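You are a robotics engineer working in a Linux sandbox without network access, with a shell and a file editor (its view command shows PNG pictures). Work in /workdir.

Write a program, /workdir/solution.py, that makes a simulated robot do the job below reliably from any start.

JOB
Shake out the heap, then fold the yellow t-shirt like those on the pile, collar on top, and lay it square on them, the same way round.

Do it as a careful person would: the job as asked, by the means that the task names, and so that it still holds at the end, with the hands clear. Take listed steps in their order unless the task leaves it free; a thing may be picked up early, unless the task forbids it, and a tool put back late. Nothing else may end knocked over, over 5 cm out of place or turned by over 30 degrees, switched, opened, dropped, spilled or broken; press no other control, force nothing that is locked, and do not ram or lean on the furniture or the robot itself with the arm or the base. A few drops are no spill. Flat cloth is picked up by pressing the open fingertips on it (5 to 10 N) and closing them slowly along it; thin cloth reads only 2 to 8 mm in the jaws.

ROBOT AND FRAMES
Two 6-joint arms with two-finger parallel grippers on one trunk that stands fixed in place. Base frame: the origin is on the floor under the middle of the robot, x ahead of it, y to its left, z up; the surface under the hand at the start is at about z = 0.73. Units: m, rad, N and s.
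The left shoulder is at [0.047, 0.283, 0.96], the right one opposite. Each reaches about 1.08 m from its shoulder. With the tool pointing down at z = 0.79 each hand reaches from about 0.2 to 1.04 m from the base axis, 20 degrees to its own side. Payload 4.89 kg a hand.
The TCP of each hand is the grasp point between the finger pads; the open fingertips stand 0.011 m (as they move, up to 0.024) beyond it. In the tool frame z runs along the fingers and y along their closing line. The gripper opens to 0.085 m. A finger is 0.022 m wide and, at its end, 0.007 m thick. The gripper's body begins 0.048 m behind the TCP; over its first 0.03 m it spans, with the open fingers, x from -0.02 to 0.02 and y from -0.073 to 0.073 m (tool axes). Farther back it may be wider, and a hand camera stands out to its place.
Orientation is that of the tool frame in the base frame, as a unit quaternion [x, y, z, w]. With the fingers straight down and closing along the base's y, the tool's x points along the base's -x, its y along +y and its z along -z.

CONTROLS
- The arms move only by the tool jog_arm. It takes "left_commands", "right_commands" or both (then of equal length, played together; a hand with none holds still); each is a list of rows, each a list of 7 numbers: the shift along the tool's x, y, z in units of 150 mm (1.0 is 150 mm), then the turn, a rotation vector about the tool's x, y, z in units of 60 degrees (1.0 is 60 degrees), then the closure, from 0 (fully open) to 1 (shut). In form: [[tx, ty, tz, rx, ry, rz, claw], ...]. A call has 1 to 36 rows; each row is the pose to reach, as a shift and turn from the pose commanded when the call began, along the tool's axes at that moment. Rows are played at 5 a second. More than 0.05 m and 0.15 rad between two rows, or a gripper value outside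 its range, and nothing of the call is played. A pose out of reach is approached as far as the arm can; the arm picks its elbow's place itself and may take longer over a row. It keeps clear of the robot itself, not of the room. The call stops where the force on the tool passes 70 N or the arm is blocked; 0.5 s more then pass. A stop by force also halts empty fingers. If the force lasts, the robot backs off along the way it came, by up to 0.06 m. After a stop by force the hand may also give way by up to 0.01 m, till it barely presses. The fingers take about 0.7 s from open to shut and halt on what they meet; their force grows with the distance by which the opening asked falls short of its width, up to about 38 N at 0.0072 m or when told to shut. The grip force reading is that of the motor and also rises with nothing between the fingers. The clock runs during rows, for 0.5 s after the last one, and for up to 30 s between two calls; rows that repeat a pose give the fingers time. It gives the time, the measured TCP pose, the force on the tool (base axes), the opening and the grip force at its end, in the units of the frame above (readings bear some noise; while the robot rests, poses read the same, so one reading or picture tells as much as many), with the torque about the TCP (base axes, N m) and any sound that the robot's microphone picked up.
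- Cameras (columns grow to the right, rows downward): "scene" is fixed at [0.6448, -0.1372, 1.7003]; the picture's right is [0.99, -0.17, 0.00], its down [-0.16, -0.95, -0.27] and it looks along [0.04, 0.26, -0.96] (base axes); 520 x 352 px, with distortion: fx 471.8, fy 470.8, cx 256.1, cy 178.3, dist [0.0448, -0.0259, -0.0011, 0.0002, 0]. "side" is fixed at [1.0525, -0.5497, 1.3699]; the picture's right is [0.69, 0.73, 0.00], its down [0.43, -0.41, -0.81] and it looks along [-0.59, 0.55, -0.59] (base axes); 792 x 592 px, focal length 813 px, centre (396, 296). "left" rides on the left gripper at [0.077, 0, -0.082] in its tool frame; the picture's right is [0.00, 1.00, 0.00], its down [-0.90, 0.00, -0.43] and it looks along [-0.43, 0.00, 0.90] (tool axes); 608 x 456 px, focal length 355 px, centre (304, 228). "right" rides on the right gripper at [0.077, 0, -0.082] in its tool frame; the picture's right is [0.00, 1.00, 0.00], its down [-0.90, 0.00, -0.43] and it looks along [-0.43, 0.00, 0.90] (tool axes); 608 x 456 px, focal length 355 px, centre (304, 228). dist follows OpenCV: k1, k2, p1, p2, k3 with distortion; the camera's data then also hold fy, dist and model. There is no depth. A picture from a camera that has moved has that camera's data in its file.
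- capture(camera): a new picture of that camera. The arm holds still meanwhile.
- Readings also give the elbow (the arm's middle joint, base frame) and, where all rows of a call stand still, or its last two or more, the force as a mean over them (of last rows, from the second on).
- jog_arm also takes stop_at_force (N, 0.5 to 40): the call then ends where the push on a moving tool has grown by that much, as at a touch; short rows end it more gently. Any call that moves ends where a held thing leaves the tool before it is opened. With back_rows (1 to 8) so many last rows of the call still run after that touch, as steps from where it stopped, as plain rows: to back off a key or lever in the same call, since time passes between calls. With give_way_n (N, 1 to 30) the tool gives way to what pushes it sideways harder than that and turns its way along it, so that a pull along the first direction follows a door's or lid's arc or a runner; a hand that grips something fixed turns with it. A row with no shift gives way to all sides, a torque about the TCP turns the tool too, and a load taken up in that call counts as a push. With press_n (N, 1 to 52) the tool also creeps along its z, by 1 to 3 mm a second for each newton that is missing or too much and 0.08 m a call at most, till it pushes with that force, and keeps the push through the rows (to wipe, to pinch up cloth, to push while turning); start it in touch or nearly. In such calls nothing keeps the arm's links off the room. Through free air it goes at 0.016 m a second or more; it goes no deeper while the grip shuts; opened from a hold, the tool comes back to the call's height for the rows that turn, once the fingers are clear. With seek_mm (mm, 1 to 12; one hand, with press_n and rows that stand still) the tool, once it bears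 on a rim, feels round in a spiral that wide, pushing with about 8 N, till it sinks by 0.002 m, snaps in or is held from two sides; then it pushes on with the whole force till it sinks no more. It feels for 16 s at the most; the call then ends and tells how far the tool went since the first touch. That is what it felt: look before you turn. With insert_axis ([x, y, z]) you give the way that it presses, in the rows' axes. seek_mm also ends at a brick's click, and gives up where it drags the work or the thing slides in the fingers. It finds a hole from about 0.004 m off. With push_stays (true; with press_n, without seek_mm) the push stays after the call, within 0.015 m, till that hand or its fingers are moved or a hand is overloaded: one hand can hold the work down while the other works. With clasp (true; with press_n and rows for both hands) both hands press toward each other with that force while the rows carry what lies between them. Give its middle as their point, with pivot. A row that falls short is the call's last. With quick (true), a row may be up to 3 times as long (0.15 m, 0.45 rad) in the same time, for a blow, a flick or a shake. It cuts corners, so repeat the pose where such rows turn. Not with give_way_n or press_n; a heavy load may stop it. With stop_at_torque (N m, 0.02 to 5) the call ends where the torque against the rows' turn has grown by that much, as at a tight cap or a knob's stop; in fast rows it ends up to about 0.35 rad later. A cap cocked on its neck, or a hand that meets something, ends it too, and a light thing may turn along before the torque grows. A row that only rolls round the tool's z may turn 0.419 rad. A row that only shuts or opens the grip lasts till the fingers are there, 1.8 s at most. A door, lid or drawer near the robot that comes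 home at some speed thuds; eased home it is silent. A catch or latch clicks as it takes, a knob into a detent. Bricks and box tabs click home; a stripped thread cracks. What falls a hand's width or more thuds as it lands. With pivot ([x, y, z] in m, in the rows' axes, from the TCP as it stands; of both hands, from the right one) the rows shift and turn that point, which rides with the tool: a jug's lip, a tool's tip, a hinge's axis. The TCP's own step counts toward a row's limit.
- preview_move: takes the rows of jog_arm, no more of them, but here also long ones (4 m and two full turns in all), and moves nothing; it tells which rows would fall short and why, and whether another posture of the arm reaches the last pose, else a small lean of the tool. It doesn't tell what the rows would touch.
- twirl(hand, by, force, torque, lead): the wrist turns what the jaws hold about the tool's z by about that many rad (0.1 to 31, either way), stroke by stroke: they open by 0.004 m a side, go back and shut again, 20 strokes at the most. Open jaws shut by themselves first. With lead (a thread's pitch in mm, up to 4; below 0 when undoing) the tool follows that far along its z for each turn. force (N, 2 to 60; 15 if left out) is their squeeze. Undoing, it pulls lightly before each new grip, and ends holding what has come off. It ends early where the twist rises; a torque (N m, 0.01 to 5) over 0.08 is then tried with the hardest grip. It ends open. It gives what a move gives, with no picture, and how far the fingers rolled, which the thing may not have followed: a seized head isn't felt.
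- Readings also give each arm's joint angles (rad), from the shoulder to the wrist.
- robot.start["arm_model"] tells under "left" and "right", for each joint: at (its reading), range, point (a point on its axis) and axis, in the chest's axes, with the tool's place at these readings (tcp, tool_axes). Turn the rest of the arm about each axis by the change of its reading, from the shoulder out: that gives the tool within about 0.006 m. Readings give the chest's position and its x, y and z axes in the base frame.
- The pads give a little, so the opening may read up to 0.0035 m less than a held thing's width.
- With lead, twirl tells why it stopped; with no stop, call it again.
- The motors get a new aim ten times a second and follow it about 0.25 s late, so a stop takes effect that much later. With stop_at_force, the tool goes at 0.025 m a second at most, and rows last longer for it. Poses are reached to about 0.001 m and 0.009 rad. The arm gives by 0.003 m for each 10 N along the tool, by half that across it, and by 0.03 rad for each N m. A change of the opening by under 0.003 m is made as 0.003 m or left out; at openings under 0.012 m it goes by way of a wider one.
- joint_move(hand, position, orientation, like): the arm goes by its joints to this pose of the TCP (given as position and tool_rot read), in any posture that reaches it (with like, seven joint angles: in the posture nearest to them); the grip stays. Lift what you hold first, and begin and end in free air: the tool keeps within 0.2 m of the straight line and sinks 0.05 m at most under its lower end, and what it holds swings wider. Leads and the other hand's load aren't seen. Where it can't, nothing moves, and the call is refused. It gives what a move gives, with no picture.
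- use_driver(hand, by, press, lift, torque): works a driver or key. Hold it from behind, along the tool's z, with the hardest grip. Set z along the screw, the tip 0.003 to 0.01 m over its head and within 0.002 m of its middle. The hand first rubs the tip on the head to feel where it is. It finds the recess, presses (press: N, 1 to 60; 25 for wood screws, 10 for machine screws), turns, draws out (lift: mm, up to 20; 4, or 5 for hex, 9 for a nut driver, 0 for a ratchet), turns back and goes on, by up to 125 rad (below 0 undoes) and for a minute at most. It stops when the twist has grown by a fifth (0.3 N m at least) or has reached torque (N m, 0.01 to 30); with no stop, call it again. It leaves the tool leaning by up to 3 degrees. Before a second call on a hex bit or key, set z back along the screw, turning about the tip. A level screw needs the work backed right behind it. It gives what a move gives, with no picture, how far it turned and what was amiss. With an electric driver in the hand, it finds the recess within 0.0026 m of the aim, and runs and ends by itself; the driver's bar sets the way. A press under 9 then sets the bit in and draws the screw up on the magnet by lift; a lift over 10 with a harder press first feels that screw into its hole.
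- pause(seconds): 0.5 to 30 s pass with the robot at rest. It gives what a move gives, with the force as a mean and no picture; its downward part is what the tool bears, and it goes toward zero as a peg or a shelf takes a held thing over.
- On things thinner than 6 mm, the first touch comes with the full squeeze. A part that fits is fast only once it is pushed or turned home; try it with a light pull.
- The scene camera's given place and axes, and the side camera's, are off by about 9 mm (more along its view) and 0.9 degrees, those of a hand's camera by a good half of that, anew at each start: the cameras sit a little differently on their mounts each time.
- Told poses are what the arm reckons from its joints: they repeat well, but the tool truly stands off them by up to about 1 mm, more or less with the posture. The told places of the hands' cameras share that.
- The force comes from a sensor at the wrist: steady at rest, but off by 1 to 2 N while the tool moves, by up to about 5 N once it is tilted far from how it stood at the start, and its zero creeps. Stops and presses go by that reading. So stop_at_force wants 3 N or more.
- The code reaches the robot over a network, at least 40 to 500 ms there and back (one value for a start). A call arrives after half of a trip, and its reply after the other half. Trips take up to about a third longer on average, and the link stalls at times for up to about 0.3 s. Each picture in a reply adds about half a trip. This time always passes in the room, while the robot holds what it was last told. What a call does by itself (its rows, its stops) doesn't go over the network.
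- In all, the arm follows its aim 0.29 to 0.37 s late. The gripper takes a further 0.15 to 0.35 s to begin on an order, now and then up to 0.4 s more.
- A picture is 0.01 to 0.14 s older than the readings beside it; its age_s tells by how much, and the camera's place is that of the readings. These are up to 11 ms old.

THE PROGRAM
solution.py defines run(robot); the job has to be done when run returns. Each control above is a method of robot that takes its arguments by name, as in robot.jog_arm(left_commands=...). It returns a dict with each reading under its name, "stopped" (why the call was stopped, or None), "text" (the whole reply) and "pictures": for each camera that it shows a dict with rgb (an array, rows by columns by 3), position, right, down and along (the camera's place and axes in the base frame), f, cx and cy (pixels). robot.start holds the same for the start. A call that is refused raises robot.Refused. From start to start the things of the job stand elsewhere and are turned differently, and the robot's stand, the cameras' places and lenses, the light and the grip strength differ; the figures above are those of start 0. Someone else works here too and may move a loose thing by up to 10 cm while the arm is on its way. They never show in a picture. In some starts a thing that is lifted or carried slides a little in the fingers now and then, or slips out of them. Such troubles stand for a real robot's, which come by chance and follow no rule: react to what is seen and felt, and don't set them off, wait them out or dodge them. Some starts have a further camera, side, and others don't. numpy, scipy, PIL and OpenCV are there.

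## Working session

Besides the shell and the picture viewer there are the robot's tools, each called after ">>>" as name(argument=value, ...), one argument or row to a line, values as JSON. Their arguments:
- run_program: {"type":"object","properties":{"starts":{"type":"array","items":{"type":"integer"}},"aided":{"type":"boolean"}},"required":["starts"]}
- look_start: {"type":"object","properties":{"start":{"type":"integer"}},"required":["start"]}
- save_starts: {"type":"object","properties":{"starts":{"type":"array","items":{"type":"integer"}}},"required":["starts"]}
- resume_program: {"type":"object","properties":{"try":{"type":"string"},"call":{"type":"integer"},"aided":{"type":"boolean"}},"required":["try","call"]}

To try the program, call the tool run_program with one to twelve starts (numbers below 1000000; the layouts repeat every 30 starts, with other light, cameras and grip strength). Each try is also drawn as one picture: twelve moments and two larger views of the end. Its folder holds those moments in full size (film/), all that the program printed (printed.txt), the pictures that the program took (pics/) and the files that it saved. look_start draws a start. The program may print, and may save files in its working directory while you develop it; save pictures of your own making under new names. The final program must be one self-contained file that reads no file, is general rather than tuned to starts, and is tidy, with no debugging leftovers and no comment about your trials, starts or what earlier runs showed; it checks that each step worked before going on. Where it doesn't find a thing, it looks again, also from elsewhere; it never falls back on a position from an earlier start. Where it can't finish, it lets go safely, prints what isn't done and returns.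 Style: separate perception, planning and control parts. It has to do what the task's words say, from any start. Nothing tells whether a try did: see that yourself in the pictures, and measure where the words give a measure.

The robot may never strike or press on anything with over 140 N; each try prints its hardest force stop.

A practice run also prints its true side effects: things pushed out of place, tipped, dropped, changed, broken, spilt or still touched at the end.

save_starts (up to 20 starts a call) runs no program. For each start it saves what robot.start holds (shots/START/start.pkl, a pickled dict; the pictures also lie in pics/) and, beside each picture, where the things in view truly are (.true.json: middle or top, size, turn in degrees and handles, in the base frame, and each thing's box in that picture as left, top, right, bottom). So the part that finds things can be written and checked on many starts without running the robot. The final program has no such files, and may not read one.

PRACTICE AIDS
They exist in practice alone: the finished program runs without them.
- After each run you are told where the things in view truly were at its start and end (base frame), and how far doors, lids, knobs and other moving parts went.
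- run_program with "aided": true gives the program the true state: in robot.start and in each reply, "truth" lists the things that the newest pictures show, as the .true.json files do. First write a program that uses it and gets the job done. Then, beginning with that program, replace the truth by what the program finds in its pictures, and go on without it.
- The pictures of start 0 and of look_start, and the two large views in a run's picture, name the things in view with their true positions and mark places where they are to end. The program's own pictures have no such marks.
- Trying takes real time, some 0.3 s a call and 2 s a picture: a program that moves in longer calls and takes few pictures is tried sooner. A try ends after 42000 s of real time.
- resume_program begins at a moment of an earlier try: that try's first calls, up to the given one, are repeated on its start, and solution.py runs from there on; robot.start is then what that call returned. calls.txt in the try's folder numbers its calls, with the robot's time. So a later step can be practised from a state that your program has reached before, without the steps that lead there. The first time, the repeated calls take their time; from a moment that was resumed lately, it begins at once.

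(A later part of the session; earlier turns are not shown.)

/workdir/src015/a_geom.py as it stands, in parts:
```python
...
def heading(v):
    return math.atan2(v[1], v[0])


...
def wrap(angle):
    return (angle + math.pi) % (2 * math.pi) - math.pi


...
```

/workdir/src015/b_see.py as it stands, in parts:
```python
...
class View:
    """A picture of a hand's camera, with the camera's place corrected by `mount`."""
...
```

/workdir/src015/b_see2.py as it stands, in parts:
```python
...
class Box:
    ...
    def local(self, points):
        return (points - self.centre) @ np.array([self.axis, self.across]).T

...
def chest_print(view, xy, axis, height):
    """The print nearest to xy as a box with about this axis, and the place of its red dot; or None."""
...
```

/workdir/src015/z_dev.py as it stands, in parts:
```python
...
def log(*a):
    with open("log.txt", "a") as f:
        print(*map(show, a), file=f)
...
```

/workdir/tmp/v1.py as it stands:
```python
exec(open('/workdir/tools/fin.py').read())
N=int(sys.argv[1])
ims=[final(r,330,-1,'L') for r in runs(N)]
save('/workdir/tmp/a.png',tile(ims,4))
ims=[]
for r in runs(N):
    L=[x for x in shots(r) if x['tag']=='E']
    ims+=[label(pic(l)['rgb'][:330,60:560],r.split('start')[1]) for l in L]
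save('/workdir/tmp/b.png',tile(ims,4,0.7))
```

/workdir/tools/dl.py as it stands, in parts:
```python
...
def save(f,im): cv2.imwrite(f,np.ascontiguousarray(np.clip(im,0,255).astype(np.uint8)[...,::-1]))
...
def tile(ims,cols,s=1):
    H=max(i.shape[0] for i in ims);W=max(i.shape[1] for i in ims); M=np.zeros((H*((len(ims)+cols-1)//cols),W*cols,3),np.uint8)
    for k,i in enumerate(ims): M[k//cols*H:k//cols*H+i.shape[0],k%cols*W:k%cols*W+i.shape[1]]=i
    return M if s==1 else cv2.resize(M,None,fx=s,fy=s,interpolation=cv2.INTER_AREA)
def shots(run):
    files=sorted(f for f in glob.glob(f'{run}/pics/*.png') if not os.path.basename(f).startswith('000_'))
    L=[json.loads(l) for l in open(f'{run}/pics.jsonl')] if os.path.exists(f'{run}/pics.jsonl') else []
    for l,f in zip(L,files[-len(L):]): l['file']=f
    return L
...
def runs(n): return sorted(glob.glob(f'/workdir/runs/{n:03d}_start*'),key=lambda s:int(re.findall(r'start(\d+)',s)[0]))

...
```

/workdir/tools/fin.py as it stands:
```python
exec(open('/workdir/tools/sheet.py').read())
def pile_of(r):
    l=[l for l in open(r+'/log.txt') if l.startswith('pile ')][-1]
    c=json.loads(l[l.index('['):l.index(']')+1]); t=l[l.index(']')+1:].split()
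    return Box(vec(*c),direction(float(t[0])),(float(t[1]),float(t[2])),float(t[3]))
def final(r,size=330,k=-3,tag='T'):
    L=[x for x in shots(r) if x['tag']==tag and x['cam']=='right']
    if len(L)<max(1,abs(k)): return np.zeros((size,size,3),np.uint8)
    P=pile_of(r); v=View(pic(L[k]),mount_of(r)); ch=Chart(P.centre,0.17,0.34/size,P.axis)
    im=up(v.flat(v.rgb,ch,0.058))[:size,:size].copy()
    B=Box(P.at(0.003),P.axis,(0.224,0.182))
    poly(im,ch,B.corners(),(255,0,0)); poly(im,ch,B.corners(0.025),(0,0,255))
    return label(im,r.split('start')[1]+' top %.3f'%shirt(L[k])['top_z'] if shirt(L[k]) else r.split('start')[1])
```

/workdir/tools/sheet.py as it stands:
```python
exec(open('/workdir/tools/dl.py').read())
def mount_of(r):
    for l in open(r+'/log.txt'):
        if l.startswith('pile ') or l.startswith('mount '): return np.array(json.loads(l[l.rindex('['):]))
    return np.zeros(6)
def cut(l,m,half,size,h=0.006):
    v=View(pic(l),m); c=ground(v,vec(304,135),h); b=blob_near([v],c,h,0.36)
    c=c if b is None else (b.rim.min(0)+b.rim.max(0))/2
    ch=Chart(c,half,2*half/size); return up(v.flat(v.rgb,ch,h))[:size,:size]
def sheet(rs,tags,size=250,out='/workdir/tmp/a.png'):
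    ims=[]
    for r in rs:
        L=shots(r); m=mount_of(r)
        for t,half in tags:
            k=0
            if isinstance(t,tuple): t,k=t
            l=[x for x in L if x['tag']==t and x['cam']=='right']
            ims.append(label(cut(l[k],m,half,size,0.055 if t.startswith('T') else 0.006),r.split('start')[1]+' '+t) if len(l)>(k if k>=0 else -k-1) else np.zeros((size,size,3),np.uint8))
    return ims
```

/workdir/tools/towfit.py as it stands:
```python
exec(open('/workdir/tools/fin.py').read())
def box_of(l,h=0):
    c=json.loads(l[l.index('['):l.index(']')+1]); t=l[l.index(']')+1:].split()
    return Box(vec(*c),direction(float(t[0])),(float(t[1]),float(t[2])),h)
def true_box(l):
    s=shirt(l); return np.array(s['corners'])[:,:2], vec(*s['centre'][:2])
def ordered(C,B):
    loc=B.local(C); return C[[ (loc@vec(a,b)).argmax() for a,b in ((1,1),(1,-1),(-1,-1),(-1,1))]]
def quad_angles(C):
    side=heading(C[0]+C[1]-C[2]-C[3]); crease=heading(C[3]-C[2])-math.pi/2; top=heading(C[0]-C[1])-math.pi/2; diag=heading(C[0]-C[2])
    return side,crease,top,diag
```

View /workdir/tmp/a.png

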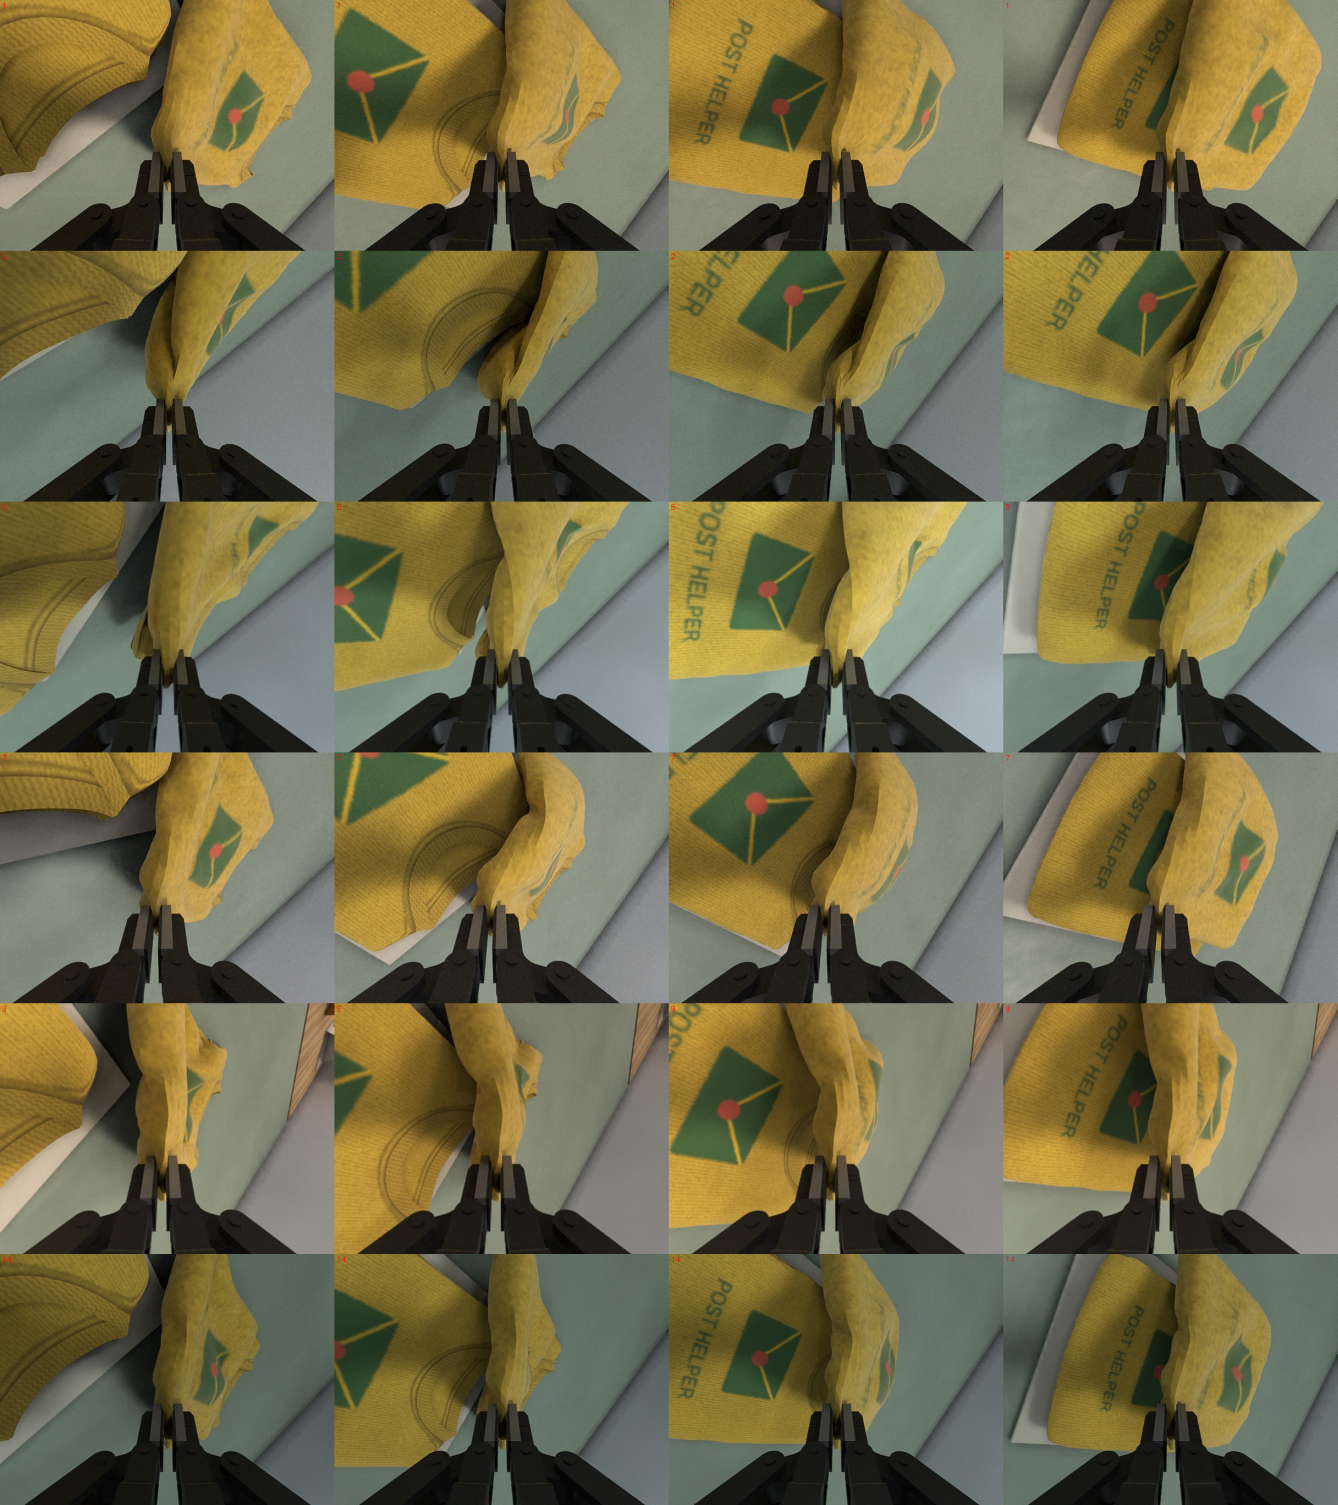

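```bash
cd /workdir && grep -v "^rows" runs/016_start19/log.txt | sed -n '/^packet/,$p' | cut -c1-200; grep ^pile runs/016_start19/log.txt
cat > tmp/l.py <<'E'
import sys
exec(open('/workdir/tools/fin.py').read())
ims=[]
for r in runs(int(sys.argv[1])):
    n=len([x for x in shots(r) if x['tag']=='L'])
    if n>1 or len(sys.argv)>2: ims+=[final(r,330,k,'L') for k in range(n)]+[np.zeros((330,330,3),np.uint8)]*(4-n)
save('/workdir/tmp/a.png',tile(ims,4))
E
python3 tmp/l.py 16; grep -E "^(laid|tow -?1 )" runs/016_start{9,16,18,23,26,2}/log.txt | cut -c10-170
```

```text
packet [0.6151, -0.0736] 1.4071 0.2101 0.1878 0.0000 [-0.0207, -0.0071] 0.8974
tow -1 [0.65, -0.33, -0.38, -0.44, -0.5, -0.54, -0.55, -0.51, -0.43, -0.31, -0.17, -0.05, 0.02] 0.0034 0.0031
#55 t=161.9 T 8 rows 9s l[0.5, 0.421, 0.28, -0.604, 0.1, 0.002] f[-0.0, -0.0, -0.0] o0.0504 r[0.677, -0.175, 0.078, 0.549, -0.003, -0.003] f[0.0, 0.0, 0.0] o0.0600
#56 PIC 21 T {"lies_open": 0.26, "top_z": 0.779}
shift 0.006
#57 t=166.7 T 6 rows 168s r[0.678, -0.173, 0.012, 0.549, 0.008, 0.006] f[-2.0, 4.0, 20.0] o0.0076
#58 t=171.2 T 17 rows 315s r[0.583, -0.519, 0.067, -0.294, 0.002, 0.6] f[-1.0, -0.0, 1.0] o0.0068
#59 PIC 22 T {"lies_open": 0.24, "top_z": 0.829}
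bearing -0.2052
tow -1.0 [0.28, -0.44, -0.33, -0.19, -0.05, 0.06, 0.13, 0.16, 0.16, 0.14] 0.0043 -0.0108
#60 t=174.3 T 7 rows 255s r[0.512, -0.577, 0.115, -0.652, -0.0, 0.602] f[-0.0, -0.0, 1.0] o0.0068
#61 PIC 23 T {"lies_open": 0.21, "top_z": 0.877}
bearing -0.1331
tow -1.0 [0.19, -0.16, 0.04, 0.25, 0.37, 0.4, 0.37] 0.0067 -0.0323
#62 t=177.2 T 6 rows 144s r[0.456, -0.632, 0.123, -0.79, -0.004, 0.601] f[0.0, -0.0, 1.0] o0.0068
#63 PIC 24 T {"lies_open": 0.21, "top_z": 0.884}
bearing 0.0788
tow -1.0 [0.11, 0.5, 0.27, 0.09] 0.0026 0.0001
#64 t=179.4 T 3 rows 150s r[0.442, -0.685, 0.095, -0.597, -0.005, 0.602] f[-0.0, 0.0, 2.0] o0.0068
#65 PIC 25 T {"lies_open": 0.25, "top_z": 0.856}
bearing 0.011
tow -1.0 [0.06, 0.19, 0.12, 0.06] 0.0027 0.0069
#66 t=183.0 T 8 rows 87s r[0.405, -0.757, 0.153, -0.548, -0.004, 0.6] f[-1.0, 0.0, 2.0] o0.0348
#67 t=185.7 L 8 rows 6s l[0.5, 0.3, 0.28, -0.604, 0.098, 0.001] f[-0.0, 0.0, 0.0] o0.0504 r[0.473, -0.64, 0.366, 0.002, -0.15, -0.006] f[0.0, 0.0, -1.0] o0.0853
#68 PIC 26 L {"lies_open": 0.28, "top_z": 0.817}
laid [0.4828, -0.63] 0.2682 0.2101 0.1878 0.0000 [0.0191, 0.0034] -0.1095 0.03
tow 1 [0.02, 0.8, 0.78, 0.72] 0.0134 -0.033
tow -1 [0.02, 0.19, 0.19, 0.2] 0.0166 -0.0924
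#69 t=189.5 T 10 rows 8s l[0.5, 0.3, 0.28, -0.604, 0.1, 0.002] f[0.0, 0.0, 0.0] o0.0504 r[0.377, -0.579, 0.125, 1.126, 0.304, -0.004] f[-0.0, -0.0, 1.0] o0.0600
#70 t=193.1 T 6 rows 151s r[0.374, -0.577, 0.057, 1.13, 0.303, 0.005] f[-9.0, 11.0, 27.0] o0.0068
#71 t=196.3 T 8 rows 77s r[0.356, -0.6, 0.158, 1.205, 0.298, -0.147] f[0.0, 0.0, 1.0] o0.0348
#72 t=199.8 L 12 rows 8s l[0.5, 0.3, 0.28, -0.604, 0.098, 0.001] f[0.0, -0.0, -0.0] o0.0504 r[0.474, -0.64, 0.366, 0.0, -0.148, -0.002] f[-0.0, 0.0, -1.0] o0.0853
#73 PIC 27 L {"lies_open": 0.25, "top_z": 0.823}
laid [0.4445, -0.5916] 0.4586 0.2101 0.1878 0.0000 [-0.0023, 0.0533] 0.0809 0.0621
tow 1 [0.11, -0.23, 0.37, 0.5] 0.1418 0.2652
tow -1 [0.05, 0.8, 0.7, 0.05] 0.0565 0.2736
#74 t=203.1 T 8 rows 7s l[0.5, 0.3, 0.28, -0.604, 0.1, 0.002] f[-0.0, -0.0, -0.0] o0.0504 r[0.399, -0.701, 0.125, -0.399, 0.002, 0.002] f[1.0, 0.0, -0.0] o0.0604
#75 t=208.3 T 6 rows 218s r[0.396, -0.704, 0.06, -0.399, -0.0, -0.008] f[-10.0, -4.0, 27.0] o0.0064
#76 t=211.8 T 10 rows 100s r[0.407, -0.751, 0.158, -0.275, 0.002, 0.35] f[-0.0, -0.0, 0.0] o0.0356
#77 t=214.1 L 6 rows 4s l[0.5, 0.301, 0.28, -0.604, 0.098, 0.001] f[0.0, -0.0, -0.0] o0.0504 r[0.473, -0.64, 0.365, 0.002, -0.154, -0.004] f[0.0, 0.0, -0.0] o0.0853
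#78 PIC 28 L {"lies_open": 0.26, "top_z": 0.814}
laid [0.4232, -0.6376] 0.6800 0.2101 0.1878 0.0000 [-0.0391, 0.0183] 0.3023 0.0718
tow 1 [0.07, 0.8, 0.8, 0.8] 0.1757 0.6622
tow -1 [0.01, -0.05, -0.06, -0.08] 0.0895 0.3705
#79 t=216.6 E 4 rows 5s l[0.5, 0.3, 0.28, -0.604, 0.098, 0.001] f[0.0, 0.0, -1.0] o0.0504 r[0.38, -0.64, 0.279, 0.004, 0.198, -0.0] f[1.0, 0.0, 0.0] o0.0853
#80 PIC 29 E {"lies_open": 0.26, "top_z": 0.814}
#81 t=224.3 E 30 rows 12s l[0.5, 0.301, 0.28, -0.604, 0.098, 0.001] f[-0.0, -0.0, -0.0] o0.0504 r[0.466, -0.509, 0.202, -1.567, 0.503, -0.001] f[2.0, -0.0, -0.0] o0.0853
#82 PIC 30 E {"lies_open": 0.26, "top_z": 0.814}
pile [0.4663, -0.6402] 0.3777 0.2149 0.1785 0.0426 [0.0014, -0.0033, -0.0056, 0.0007, -0.0031, -0.004]
start9/log.txt:tow -1 [0.74, 0.01, -0.09, -0.23, -0.39, -0.52, -0.61, -0.64, -0.59, -0.46, -0.28, -0.1, 0.02] 0.0035 0.0044
start9/log.txt:laid [0.4646, -0.681] 0.3999 0.2071 0.1834 0.0000 [-0.0084, 0.0064] 0.1449 0.0227
start9/log.txt:tow 1 [0.01, -0.36, -0.35, -0.34] 0.0253 0.1351
start9/log.txt:tow -1 [0.01, -0.12, -0.12, -0.12] 0.0258 0.1415
start16/log.txt:tow -1 [0.97, 0.65, 0.44, 0.14, -0.18, -0.47, -0.68, -0.79, -0.8, -0.77, -0.52, -0.19, 0.05] 0.0036 0.0036
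start16/log.txt:laid [0.7038, -0.9044] 0.0437 0.2192 0.1928 0.0000 [0.0054, -0.0234] -0.2101 0.0483
start16/log.txt:tow 1 [0.02, 0.42, 0.46, 0.49] 0.0265 -0.1524
start16/log.txt:tow -1 [0.01, 0.22, 0.22, 0.22] 0.0502 -0.204
start16/log.txt:laid [0.6819, -0.8873] 0.1421 0.2192 0.1928 0.0000 [-0.0115, -0.0014] -0.1118 0.0229
start16/log.txt:tow 1 [0.01, 0.11, 0.11, 0.11] 0.0261 -0.1085
start16/log.txt:tow -1 [0.01, 0.36, 0.35, 0.34] 0.0254 -0.1021
start18/log.txt:tow -1 [1.12, 0.8, 0.8, 0.22, -0.47, -0.8, -0.8, -0.8, -0.8, -0.8, -0.8, -0.65, -0.05] 0.0036 0.0037
start18/log.txt:laid [0.5935, -0.8312] -0.3828 0.2130 0.1754 0.0000 [0.0078, -0.0194] -0.1433 0.0356
start18/log.txt:tow 1 [0.02, 0.22, 0.24, 0.26] 0.0209 -0.1188
start18/log.txt:tow -1 [0.01, 0.05, 0.05, 0.06] 0.038 -0.1417
start18/log.txt:laid [0.5837, -0.8107] -0.3398 0.2130 0.1754 0.0000 [-0.0066, -0.0019] -0.1003 0.0159
start23/log.txt:tow -1 [0.84, 0.8, 0.7, -0.08, -0.8, -0.8, -0.8, -0.8, -0.8, -0.8, -0.8, -0.8, -0.52] 0.0049 0.0218
start23/log.txt:laid [0.6444, -0.4043] -0.0964 0.2091 0.1798 0.0000 [-0.0042, -0.005] -0.0507 0.0104
start23/log.txt:tow 1 [0.01, -0.02, -0.01, -0.01] 0.0127 -0.0511
start23/log.txt:tow -1 [0.01, 0.12, 0.12, 0.11] 0.0132 -0.0474
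start26/log.txt:tow -1 [1.23, 0.8, 0.63, 0.2, -0.29, -0.69, -0.8, -0.8, -0.8, -0.8, -0.8, -0.43, 0.03] 0.0035 0.002
start26/log.txt:laid [0.6074, -0.7804] -0.2391 0.2218 0.1816 0.0000 [-0.0024, 0.0001] -0.0058 0.0029
start2/log.txt:tow -1 [1.12, 0.8, 0.5, 0.06, -0.37, -0.73, -0.6, -0.8, -0.8, -0.79, -0.8, -0.8, -0.46] 0.0051 0.025
start2/log.txt:laid [0.7283, -0.7303] -0.5074 0.2229 0.1928 0.0000 [-0.0029, -0.0129] -0.1375 0.029
start2/log.txt:tow 1 [0.01, 0.12, 0.12, 0.12] 0.0242 -0.1333
start2/log.txt:tow -1 [0.01, 0.24, 0.24, 0.23] 0.0311 -0.1308
```

View /workdir/tmp/a.png

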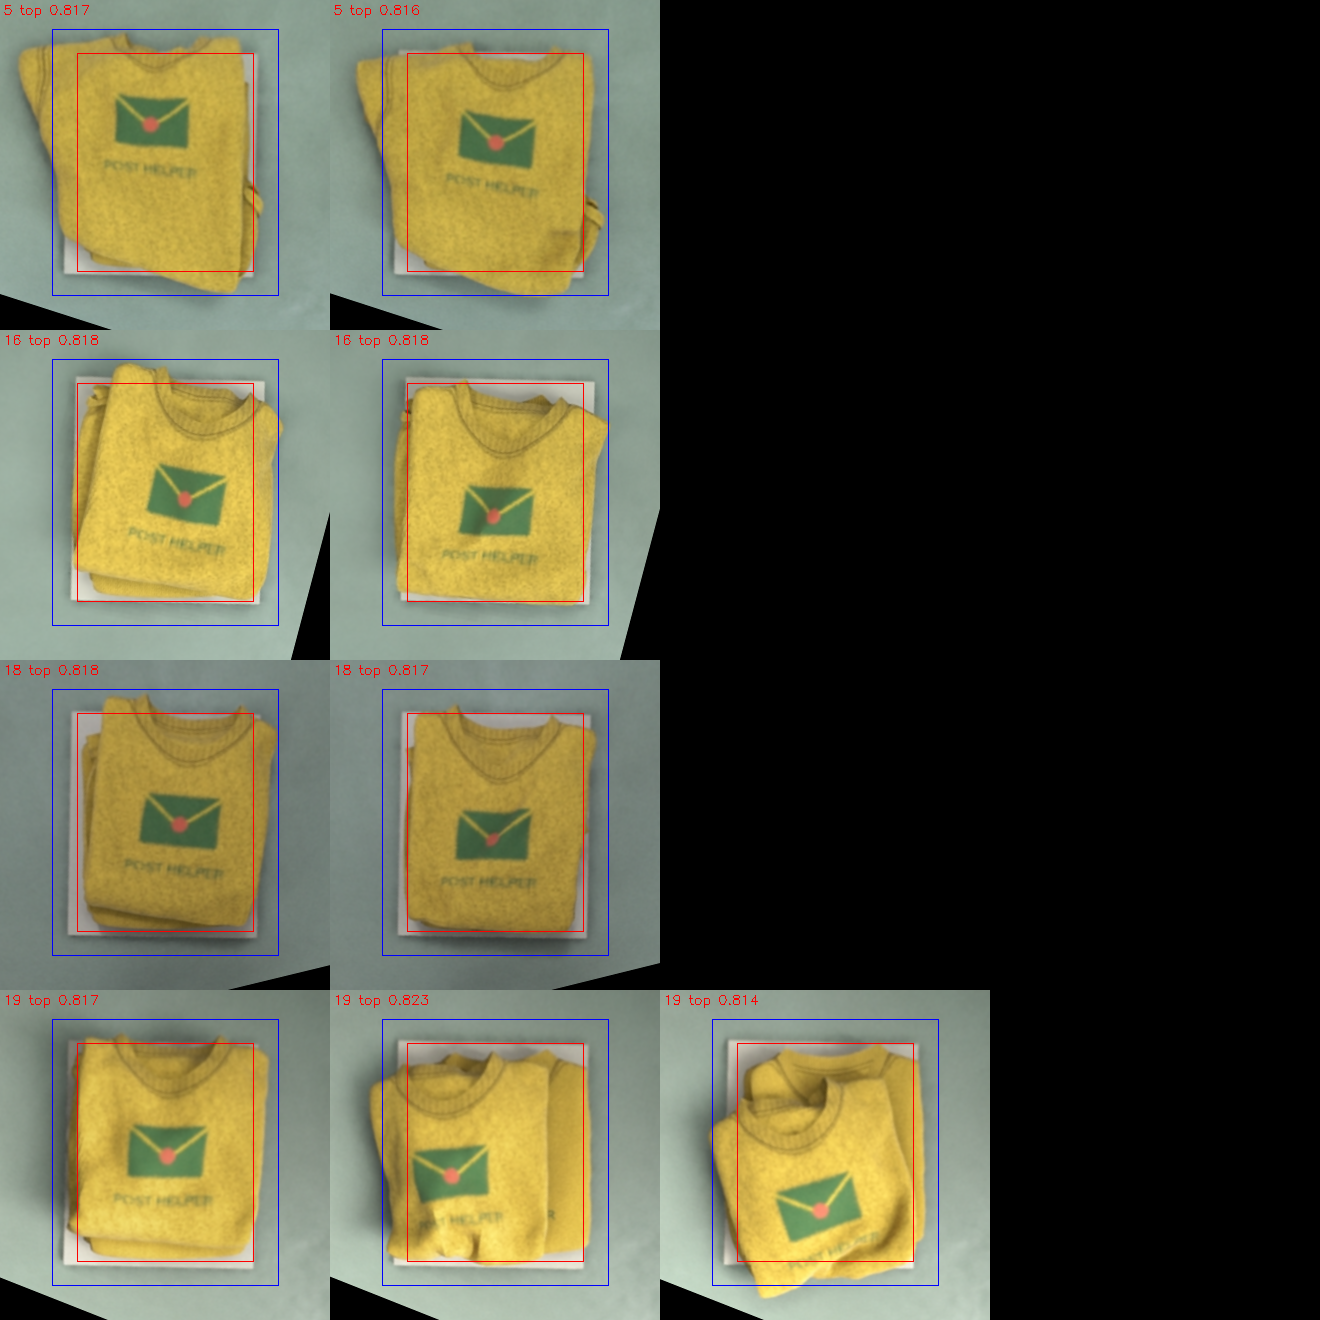

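```bash
cd /workdir && for s in 1 2 7 9 14 16 18 19 20 23 26; do echo "== $s $(grep -m1 ^variant runs/016_start$s/log.txt | cut -c9-)"; grep -E "^(bearing|tow -1.0|laid|packet)" runs/016_start$s/log.txt | cut -c1-120 | awk '/^laid/{print; exit} {print}' | tr '\n' '|' | sed 's/tow -1.0//g; s/bearing/B/g'; echo; done; cat tmp/f.py
```

```text
== 1 {'TOW_LEAN': 0.4}
packet [0.6064, -0.047] 1.4043 0.2306 0.1768 0.0000 [-0.0067, -0.0064] 0.8876|B -0.0221| [0.27, -0.8, -0.69, -0.52, -0.33, -0.16, -0.03, 0.05, 0.08] 0.0031 0.0002|B -0.0328| [0.19, -0.42, -0.27, -0.11, 0.03, 0.1, 0.12] 0.0041 -0.0087|B 0.038| [0.12, 0.02, -0.0, -0.01, -0.02] 0.0031 0.0021|B 0.0517| [0.06, 0.06, -0.08, -0.18] 0.0077 0.0377|laid [0.5109, -0.6606] -0.2673 0.2306 0.1768 0.0000 [-0.0062, -0.0014] -0.0428 0.0101|
== 2 {}
packet [0.6198, -0.1036] 1.4800 0.2229 0.1928 0.0000 [0.0029, 0.0005] 0.8705|B None|B None|B None|B -0.2157| [0.08, -0.8, -0.2, 0.55] 0.0252 -0.111|laid [0.7283, -0.7303] -0.5074 0.2229 0.1928 0.0000 [-0.0029, -0.0129] -0.1375 0.029|
== 7 {}
packet [0.5133, 0.1667] 1.5808 0.2300 0.1736 0.0000 [-0.0094, 0.0024] 0.8823|B -0.1196| [0.28, -0.63, -0.69, -0.73, -0.71, -0.63, -0.49, -0.33, -0.21] 0.0243 0.1459|B None|B -0.1473| [0.14, -0.7, -0.45, -0.19, -0.03] 0.0033 0.0015|B 0.077| [0.05, -0.04, -0.16, -0.26] 0.0115 0.0574|laid [0.6311, -0.3591] -0.2221 0.2300 0.1736 0.0000 [0.0002, 0.0014] 0.034 0.0053|
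== 9 {'TOW_LEAN': 0.8}
packet [0.6108, -0.0671] 1.3089 0.2071 0.1834 0.0000 [-0.0134, -0.0063] 0.9096|B None|B None|B None|B 0.1832| [0.07, 0.36, -0.23, -0.64] 0.0217 0.1241|laid [0.4646, -0.681] 0.3999 0.2071 0.1834 0.0000 [-0.0084, 0.0064] 0.1449 0.0227|
== 14 {'TOW_PEAK': 0.08}
packet [0.6236, 0.0256] 1.2615 0.2215 0.1668 0.0000 [-0.0063, 0.0011] 0.9261|B -0.1172| [0.27, -0.73, -0.61, -0.44, -0.26, -0.11, 0.0, 0.06, 0.08] 0.0033 -0.0018|B None|B -0.0826| [0.12, -0.22, 0.04, 0.25, 0.34] 0.0071 -0.0358|B 0.0242| [0.06, 0.3, 0.26, 0.22] 0.0049 -0.0205|laid [0.4841, -0.5096] 0.1539 0.2215 0.1668 0.0000 [-0.0009, -0.0044] -0.0815 0.0137|
== 16 {'CORRECT_OVER': 0.004}
packet [0.6142, -0.1773] 1.2814 0.2192 0.1928 0.0000 [-0.01, 0.0005] 0.9186|B None|B None|B None|B -0.1892| [0.07, -0.44, 0.28, 0.78] 0.0272 -0.1258|laid [0.7038, -0.9044] 0.0437 0.2192 0.1928 0.0000 [0.0054, -0.0234] -0.2101 0.0483|
== 18 {}
packet [0.5831, -0.2011] 1.3213 0.2130 0.1754 0.0000 [-0.0094, 0.0035] 0.902|B None|B None|B None|B -0.1103| [0.07, -0.28, 0.09, 0.36] 0.0139 -0.0706|laid [0.5935, -0.8312] -0.3828 0.2130 0.1754 0.0000 [0.0078, -0.0194] -0.1433 0.0356|
== 19 {'HELD_IN': 0.023, 'TOW_GAP': 0.06, 'TOW_PEAK': 0.08}
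packet [0.6151, -0.0736] 1.4071 0.2101 0.1878 0.0000 [-0.0207, -0.0071] 0.8974|B -0.2052| [0.28, -0.44, -0.33, -0.19, -0.05, 0.06, 0.13, 0.16, 0.16, 0.14] 0.0043 -0.0108|B -0.1331| [0.19, -0.16, 0.04, 0.25, 0.37, 0.4, 0.37] 0.0067 -0.0323|B 0.0788| [0.11, 0.5, 0.27, 0.09] 0.0026 0.0001|B 0.011| [0.06, 0.19, 0.12, 0.06] 0.0027 0.0069|laid [0.4828, -0.63] 0.2682 0.2101 0.1878 0.0000 [0.0191, 0.0034] -0.1095 0.03|
== 20 {'TOW_PEAK': 0.08, 'TOW_LEAN': 0.8}
packet [0.5836, 0.0697] 1.5687 0.2320 0.1722 0.0000 [-0.0081, 0.0059] 0.8815|B -0.1929| [0.28, -0.69, -0.69, -0.67, -0.6, -0.48, -0.34, -0.21, -0.12] 0.0062 0.0325|B None|B None|B 0.0278| [0.05, -0.16, -0.22, -0.25] 0.0073 0.0395|laid [0.6574, -0.4673] -0.1483 0.2320 0.1722 0.0000 [-0.0011, -0.0039] 0.0594 0.0109|
== 23 {'HELD_IN': 0.023, 'TOW_GAP': 0.06, 'CORRECT_OVER': 0.004}
packet [0.588, 0.0731] 1.6171 0.2091 0.1798 0.0000 [-0.0116, 0.0] 0.8994|B -0.3189| [0.28, -0.73, -0.7, -0.64, -0.53, -0.4, -0.27, -0.16, -0.08] 0.0039 0.0133|B None|B -0.0817| [0.12, -0.47, -0.21, 0.03, 0.16] 0.0057 -0.0204|B 0.0093| [0.06, 0.06, 0.08, 0.1] 0.005 -0.0153|laid [0.6444, -0.4043] -0.0964 0.2091 0.1798 0.0000 [-0.0042, -0.005] -0.0507 0.0104|
== 26 {'TOW_PEAK': 0.08, 'CORRECT_OVER': 0.004}
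packet [0.5995, -0.0901] 1.2880 0.2218 0.1816 0.0000 [-0.0081, -0.0056] 0.8998|B -0.4134| [0.3, -0.73, -0.54, -0.28, -0.03, 0.17, 0.28, 0.31, 0.29, 0.24] 0.0051 -0.0188|B None|B 0.0761| [0.12, 0.48, 0.18, -0.04] 0.0031 0.0093|B 0.0439| [0.06, 0.14, -0.02, -0.14] 0.0083 0.0405|laid [0.6074, -0.7804] -0.2391 0.2218 0.1816 0.0000 [-0.0024, 0.0001] -0.0058 0.0029|
exec(open('/workdir/tools/towfit.py').read())
def rows_of(r):
    out=[]
    for l in open(r+'/log.txt'):
        if l.startswith('laid'): break
        if l.startswith('rows '): out.append(np.array(json.loads(l[5:])))
    return out
def simulate(path,trail,tongue):
    for a,b in zip(path[:-1],path[1:]):
        d=length(b-a)
        if d<1e-6: continue
        back=heading(a-b); trail=back+2*math.atan(math.tan(wrap(trail-back)/2)*math.exp(-d/tongue))
    return trail
if __name__=='__main__':
  for n in map(int,sys.argv[1:]):
    for r in runs(n):
        lines=open(r+'/log.txt').read().split('\n'); P=pile_of(r); m=mount_of(r)
        pl=[l for l in lines if l.startswith('packet ')]
        if not pl: continue
        K=box_of(pl[0]); dot_=vec(*json.loads(pl[0][pl[0].rindex('['):pl[0].rindex(']')+1]))
        var=eval(lines[0][8:]); ax=var.get('AXIAL')
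        R=rows_of(r); L=shots(r); T=[x for x in L if x['tag']=='T'][1:len(R)]+[[x for x in L if x['tag']=='L'][0]]
        c0=true_box([x for x in L if x['tag']=='K'][0])[1]; n0=vec(*shirt([x for x in L if x['tag']=='K'][0])['neck'][:2])
        ins=0.0265 if ax else 0.013 if n==14 else 0.017
        spot=vec(ins-K.length/2,ins-K.width/2); g0=K.at(*spot); to_dot=dot_-spot
        path=[g0]; out=[]
        for rows,l in zip(R,T):
            held=rows[:-3] if l['tag']=='L' else rows
            if l['tag']=='L':
                k=rows[:,2].argmin(); held=rows[:k+1]
            path+=list(held[:,:2]); g=path[-1]; s=shirt(l); c=vec(*s['centre'][:2])
            true=wrap(heading(c-g)-heading(c0-g0)); neck=wrap(heading(vec(*s['neck'][:2])-g)-heading(n0-g0))
            mod=wrap(simulate(np.array(path),heading(c0-g0),0.175)-heading(c0-g0))
            d='   '
            if l['tag']=='T':
                v=View(pic(l),m); b=dot_bearing(v,vec(*g,held[-1,2]+TABLE),length(to_dot),heading(K.axis)+heading(to_dot)+true)
                if b is not None: d='%3.0f'%math.degrees(wrap(b-heading(K.axis)-heading(to_dot)-true))
            out.append('m%3.0f n%3.0f d%s r%3.0f'%(math.degrees(wrap(true-mod)),math.degrees(wrap(neck-true)),d,1000*(length(c-g)-length(c0-g0))))
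        print(n,r.split('start')[1].rjust(2),'A' if ax else 'L','turn %4.0f'%math.degrees(true),'err %3.0f'%math.degrees(wrap(true+heading(K.axis)-heading(P.axis))),' | '.join(out))
```

```bash
cd /workdir && python3 tmp/v1.py 16
```

```text
(no output)
```

View /workdir/tmp/a.png

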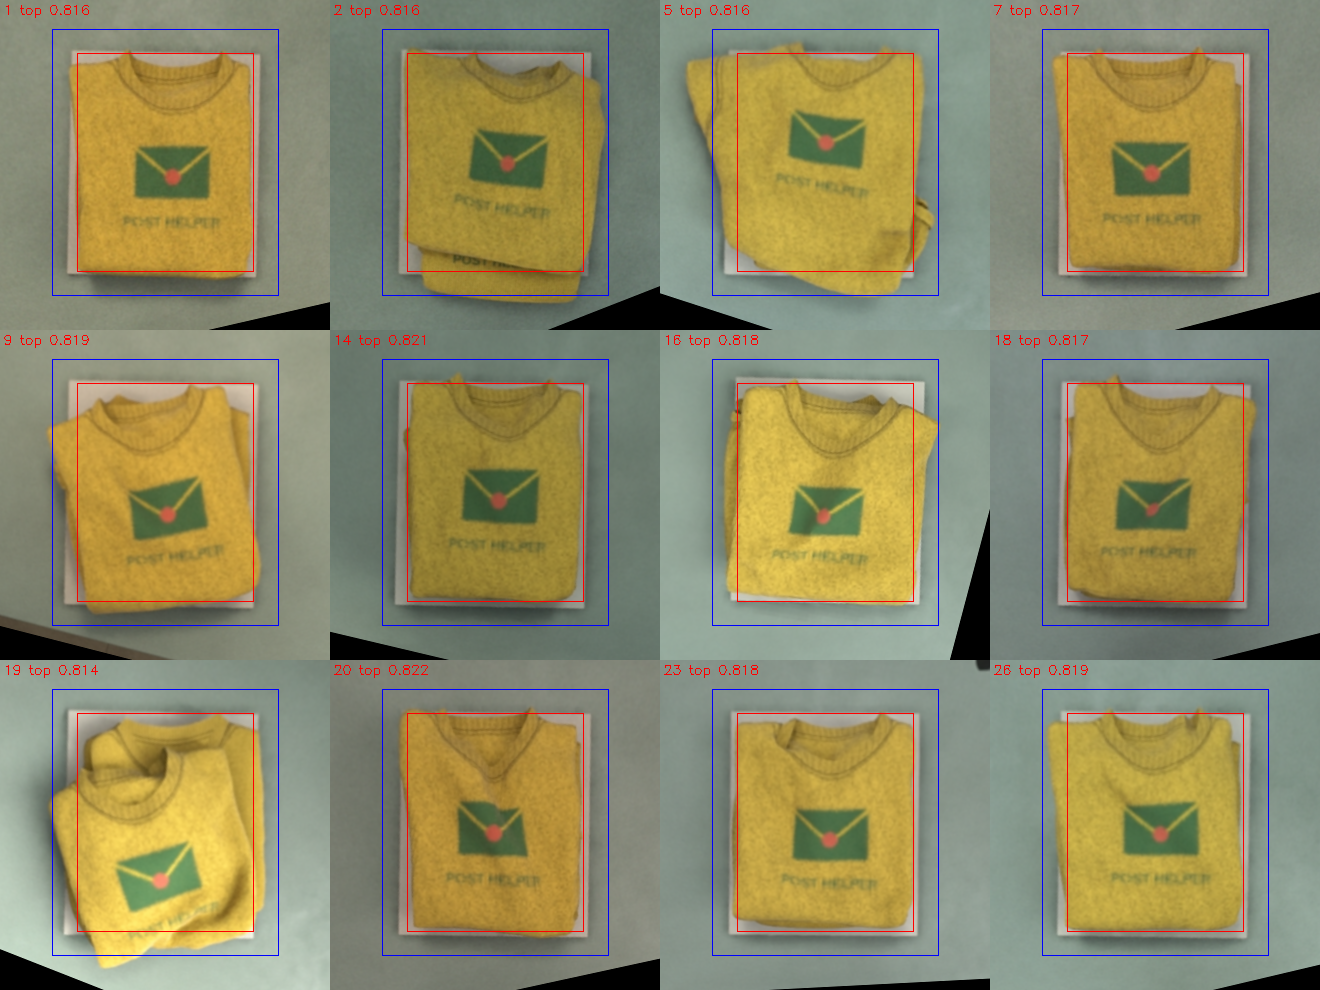

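```bash
cd /workdir && grep -l "left the tool" runs/*/log.txt runs/*/printed.txt 2>/dev/null; grep -h "Looking again" runs/*/printed.txt | sort | uniq -c; python3 - <<'E'
exec(open('/workdir/tools/fin.py').read())
r='/workdir/runs/016_start1'
l=[x for x in shots(r) if x['tag']=='L'][0]
for t in l['truth']: print(json.dumps(t)[:1500])
E
cat tools/towfit.py | head -30; cat tmp/p.py
```

```text
runs/016_start19/log.txt
runs/016_start19/printed.txt
      6 Looking again, as a hand has no cloth.
      1 Looking again, as the move was cut short (stopped in row 16 (left hand): the held thing left the tool; the commanded pose is now the measured one).
{"name": "yellow t-shirt", "centre": [0.508, -0.657, 0.794], "corners": [[0.396, -0.718, 0.799], [0.599, -0.769, 0.785], [0.636, -0.591, 0.798], [0.437, -0.551, 0.783]], "top_z": 0.816, "own_corners": [[0.579, -0.651, 0.793], [0.564, -0.712, 0.799], [0.503, -0.662, 0.786], [0.541, -0.688, 0.807]], "lies_open": 0.27, "neck": [0.617, -0.695, 0.781]}
{"name": "red tape gun", "centre": [0.656, 0.374, 0.759], "size": [0.307, 0.125, 0.058], "yaw": 10.0, "tilt": 0, "foot_top_z": [0.73, 0.788], "handles": [[0.567, 0.341, 0.759]]}
{"name": "folded yellow t-shirt", "centre": [0.521, -0.664, 0.769], "size": [0.189, 0.229, 0.021], "yaw": -103.0, "tilt": 0, "foot_top_z": [0.759, 0.779]}
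{"name": "folded yellow t-shirt", "centre": [0.528, -0.659, 0.748], "size": [0.189, 0.229, 0.021], "yaw": -106.0, "tilt": 0, "foot_top_z": [0.738, 0.759]}
{"name": "pile board", "centre": [0.527, -0.66, 0.734], "size": [0.22, 0.26, 0.008], "yaw": -104.0, "tilt": 0, "foot_top_z": [0.73, 0.738]}
exec(open('/workdir/tools/fin.py').read())
def box_of(l,h=0):
    c=json.loads(l[l.index('['):l.index(']')+1]); t=l[l.index(']')+1:].split()
    return Box(vec(*c),direction(float(t[0])),(float(t[1]),float(t[2])),h)
def true_box(l):
    s=shirt(l); return np.array(s['corners'])[:,:2], vec(*s['centre'][:2])
def ordered(C,B):
    loc=B.local(C); return C[[ (loc@vec(a,b)).argmax() for a,b in ((1,1),(1,-1),(-1,-1),(-1,1))]]
def quad_angles(C):
    side=heading(C[0]+C[1]-C[2]-C[3]); crease=heading(C[3]-C[2])-math.pi/2; top=heading(C[0]-C[1])-math.pi/2; diag=heading(C[0]-C[2])
    return side,crease,top,diag
exec(open('/workdir/tools/towfit.py').read())
N=int(sys.argv[1])
for r in runs(N):
    L=shots(r); 
    if not [x for x in L if x['tag']=='T']: continue
    P=pile_of(r)
    def top(l):
        t=[t for t in l['truth'] or [] if t['name'].startswith('folded') and t['centre'][2]>0.76]
        return vec(*t[0]['centre'][:2]) if t else None
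    t0=[top(l) for l in L if l['tag']=='P' and top(l) is not None][0]
    out=[]
    for l in L:
        if l['tag'] in 'TLE':
            t=top(l); out.append('%s%s'%(l['tag'],'-' if t is None else '%.0f'%(1000*length(t-t0))))
    print(r.split('start')[1].rjust(2),' '.join(out))
    for l in open(r+'/log.txt'):
        if re.match(r'#\d+ t=\S+ T ',l) and ' r[' in l:
            m=re.search(r' r(\[.*?\]) f(\[.*?\]) o(\S+)(.*)',l); p=np.array(json.loads(m[1])); 
            if p[2]<0.2: print('      ',l.split()[1],P.local(p[:2]).round(3),p[2:],m[2],m[3],m[4][:80])
```

```bash
cd /workdir && cat > tmp/m.py <<'E'
exec(open('/workdir/tools/towfit.py').read())
for n in map(int,sys.argv[1:]):
  for r in runs(n):
    L=shots(r)
    if not [x for x in L if x['tag']=='L']: continue
    P=pile_of(r); m=mount_of(r); lines=open(r+'/log.txt').read().split('\n')
    pp=chest_print(View(pic([x for x in L if x['tag']=='P'][0]),m),P.centre,P.axis,P.height)
    pd=P.local(pp[1]); pa=wrap(heading(pp[0].axis)-heading(P.axis))
    laid=[box_of(l) for l in lines if l.startswith('laid ')]
    for l,K in zip([x for x in L if x['tag']=='L'],laid):
        s=chest_print(View(pic(l),m),P.centre,P.axis,P.height+0.028)
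        if not s: continue
        C=P.local(ordered(true_box(l)[0],P)); d=P.local(s[1]); a=wrap(heading(s[0].axis)-heading(P.axis))
        mid=C.mean(0); side,crease,top,_=quad_angles(C)
        print(n,r.split('start')[1].rjust(2),'piledot',(pd*1000).round(),'%.0f'%math.degrees(pa),'| true mid',(mid*1000).round(),'side %3.0f crease %3.0f'%(math.degrees(wrap(side)),math.degrees(wrap(crease))),'| model',(P.local(K.centre)*1000).round(),'| print',((d-pd)*1000).round(),'%3.0f'%math.degrees(a),'|',(C*1000).round().astype(int).tolist())
E
python3 tmp/m.py 16 15
```

```text
16  1 piledot [-20.  -0.] 2 | true mid [-1.  3.] side   0 crease  -1 | model [-6. -1.] | print [ 7. -7.]  -2 | [[100, 94], [104, -87], [-105, -83], [-103, 89]]
16  2 piledot [-20.  -1.] -0 | true mid [ 6. -3.] side  -5 crease -10 | model [ -3. -13.] | print [ 20. -12.]  -8 | [[120, 88], [93, -111], [-109, -80], [-78, 90]]
16  5 piledot [-20.   1.] 0 | true mid [16. 30.] side   7 crease -16 | model [16.  5.] | print [60. 15.]  -0 | [[128, 166], [140, -79], [-125, -70], [-76, 103]]
16  5 piledot [-20.   1.] 0 | true mid [ 7. 20.] side   3 crease -13 | model [-3. -9.] | print [41. -1.]  -5 | [[119, 152], [118, -102], [-124, -69], [-84, 99]]
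16  7 piledot [-21.  -0.] 1 | true mid [2. 7.] side   1 crease   0 | model [0. 1.] | print [11.  4.]   2 | [[104, 100], [106, -81], [-102, -75], [-103, 83]]
16  9 piledot [-21.   0.] 1 | true mid [-9. 11.] side  10 crease  10 | model [-8.  6.] | print [-0. -2.]   9 | [[70, 119], [109, -61], [-93, -89], [-122, 76]]
16 14 piledot [-21.  -0.] 0 | true mid [4. 0.] side  -2 crease   1 | model [-1. -4.] | print [14. -2.]  -4 | [[112, 82], [104, -89], [-99, -76], [-103, 82]]
16 16 piledot [-21.   0.] 0 | true mid [  3. -13.] side  -9 crease -10 | model [  5. -23.] | print [ 17. -21.] -12 | [[115, 71], [78, -126], [-105, -88], [-75, 92]]
16 16 piledot [-21.   0.] 0 | true mid [-8. -4.] side  -7 crease  -4 | model [-12.  -1.] | print [-0.  0.]  -6 | [[100, 88], [75, -119], [-110, -84], [-97, 98]]
16 18 piledot [-21.  -0.] 1 | true mid [ 10. -15.] side  -9 crease  -8 | model [  8. -19.] | print [ 20. -15.]  -8 | [[123, 55], [97, -118], [-102, -78], [-80, 80]]
16 18 piledot [-21.  -0.] 1 | true mid [-1. -2.] side  -7 crease  -5 | model [-7. -2.] | print [5. 3.]  -6 | [[104, 74], [92, -102], [-108, -72], [-93, 90]]
16 19 piledot [-21.   0.] 1 | true mid [10.  1.] side  -6 crease  -5 | model [19.  3.] | print [19. -2.]  -6 | [[105, 90], [101, -108], [-90, -80], [-74, 101]]
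16 19 piledot [-21.   0.] 1 | true mid [-8. 36.] side   2 crease  -2 | model [-2. 53.] | print [-1. 45.]   5 | [[78, 133], [91, -54], [-103, -45], [-97, 111]]
16 19 piledot [-21.   0.] 1 | true mid [-35.  11.] side  12 crease  16 | model [-39.  18.] | print [-36.   5.]  17 | [[32, 119], [80, -60], [-104, -84], [-147, 68]]
16 20 piledot [-21.  -1.] 1 | true mid [-1.  5.] side   1 crease  -3 | model [-1. -4.] | print [11.  2.]   4 | [[107, 94], [101, -82], [-110, -74], [-102, 81]]
16 23 piledot [-20.  -1.] 1 | true mid [3. 4.] side  -1 crease  -2 | model [-4. -5.] | print [ 5. -4.]  -3 | [[101, 89], [103, -85], [-99, -77], [-93, 90]]
16 26 piledot [-21.   0.] 0 | true mid [ 0. 12.] side   3 crease   2 | model [-2.  0.] | print [10. -6.]  -0 | [[98, 109], [110, -73], [-101, -79], [-106, 90]]
15  0 piledot [-20.   1.] 1 | true mid [2. 8.] side   5 crease   1 | model [1. 5.] | print [12. -3.]   7 | [[95, 113], [104, -82], [-95, -83], [-97, 82]]
15  2 piledot [-21.  -1.] 2 | true mid [ 1. -0.] side  -1 crease  -6 | model [ 3. -3.] | print [  9. -10.]  -8 | [[98, 94], [99, -99], [-105, -80], [-87, 84]]
15  5 piledot [-21.   1.] 0 | true mid [-3. 13.] side   3 crease  10 | model [-4.  4.] | print [8. 0.]   3 | [[86, 116], [103, -78], [-85, -80], [-115, 95]]
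15  6 piledot [-21.  -1.] 1 | true mid [-1. 13.] side   7 crease  10 | model [-2.  9.] | print [9. 1.]   7 | [[81, 113], [118, -61], [-87, -86], [-116, 85]]
15  7 piledot [-21.  -1.] 1 | true mid [ 5. -1.] side  -3 crease  -7 | model [12. -3.] | print [22. -3.]  -8 | [[113, 88], [94, -99], [-103, -77], [-84, 84]]
15  7 piledot [-21.  -1.] 1 | true mid [2. 6.] side  -3 crease  -6 | model [ 6. -1.] | print [16. -1.]  -6 | [[104, 98], [95, -96], [-105, -76], [-86, 96]]
15  8 piledot [-21.   0.] 1 | true mid [ 5. 11.] side   3 crease  -2 | model [4. 3.] | print [23.  6.]   3 | [[111, 112], [114, -81], [-105, -85], [-100, 96]]
15 14 piledot [-21.  -0.] 1 | true mid [-2.  0.] side  -2 crease  -1 | model [-4. -2.] | print [10. -4.]  -6 | [[105, 88], [101, -95], [-110, -79], [-105, 88]]
15 16 piledot [-21.   0.] -0 | true mid [ 1. -3.] side  -0 crease  -3 | model [5. 4.] | print [16. -6.]   5 | [[106, 97], [92, -103], [-102, -86], [-92, 81]]
15 20 piledot [-21.  -1.] 1 | true mid [-14.  14.] side   8 crease   9 | model [-16.   4.] | print [-2. 12.]  12 | [[70, 127], [101, -72], [-99, -86], [-127, 85]]
15 23 piledot [-21.  -1.] 1 | true mid [ 1. -2.] side  -5 crease  -4 | model [-2. -6.] | print [10. -7.]  -1 | [[98, 81], [96, -101], [-102, -77], [-90, 88]]
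15 26 piledot [-21.   1.] 1 | true mid [ 4. -2.] side   1 crease  -2 | model [ 5. -0.] | print [18.  1.]  -4 | [[114, 88], [100, -89], [-101, -86], [-95, 80]]
```

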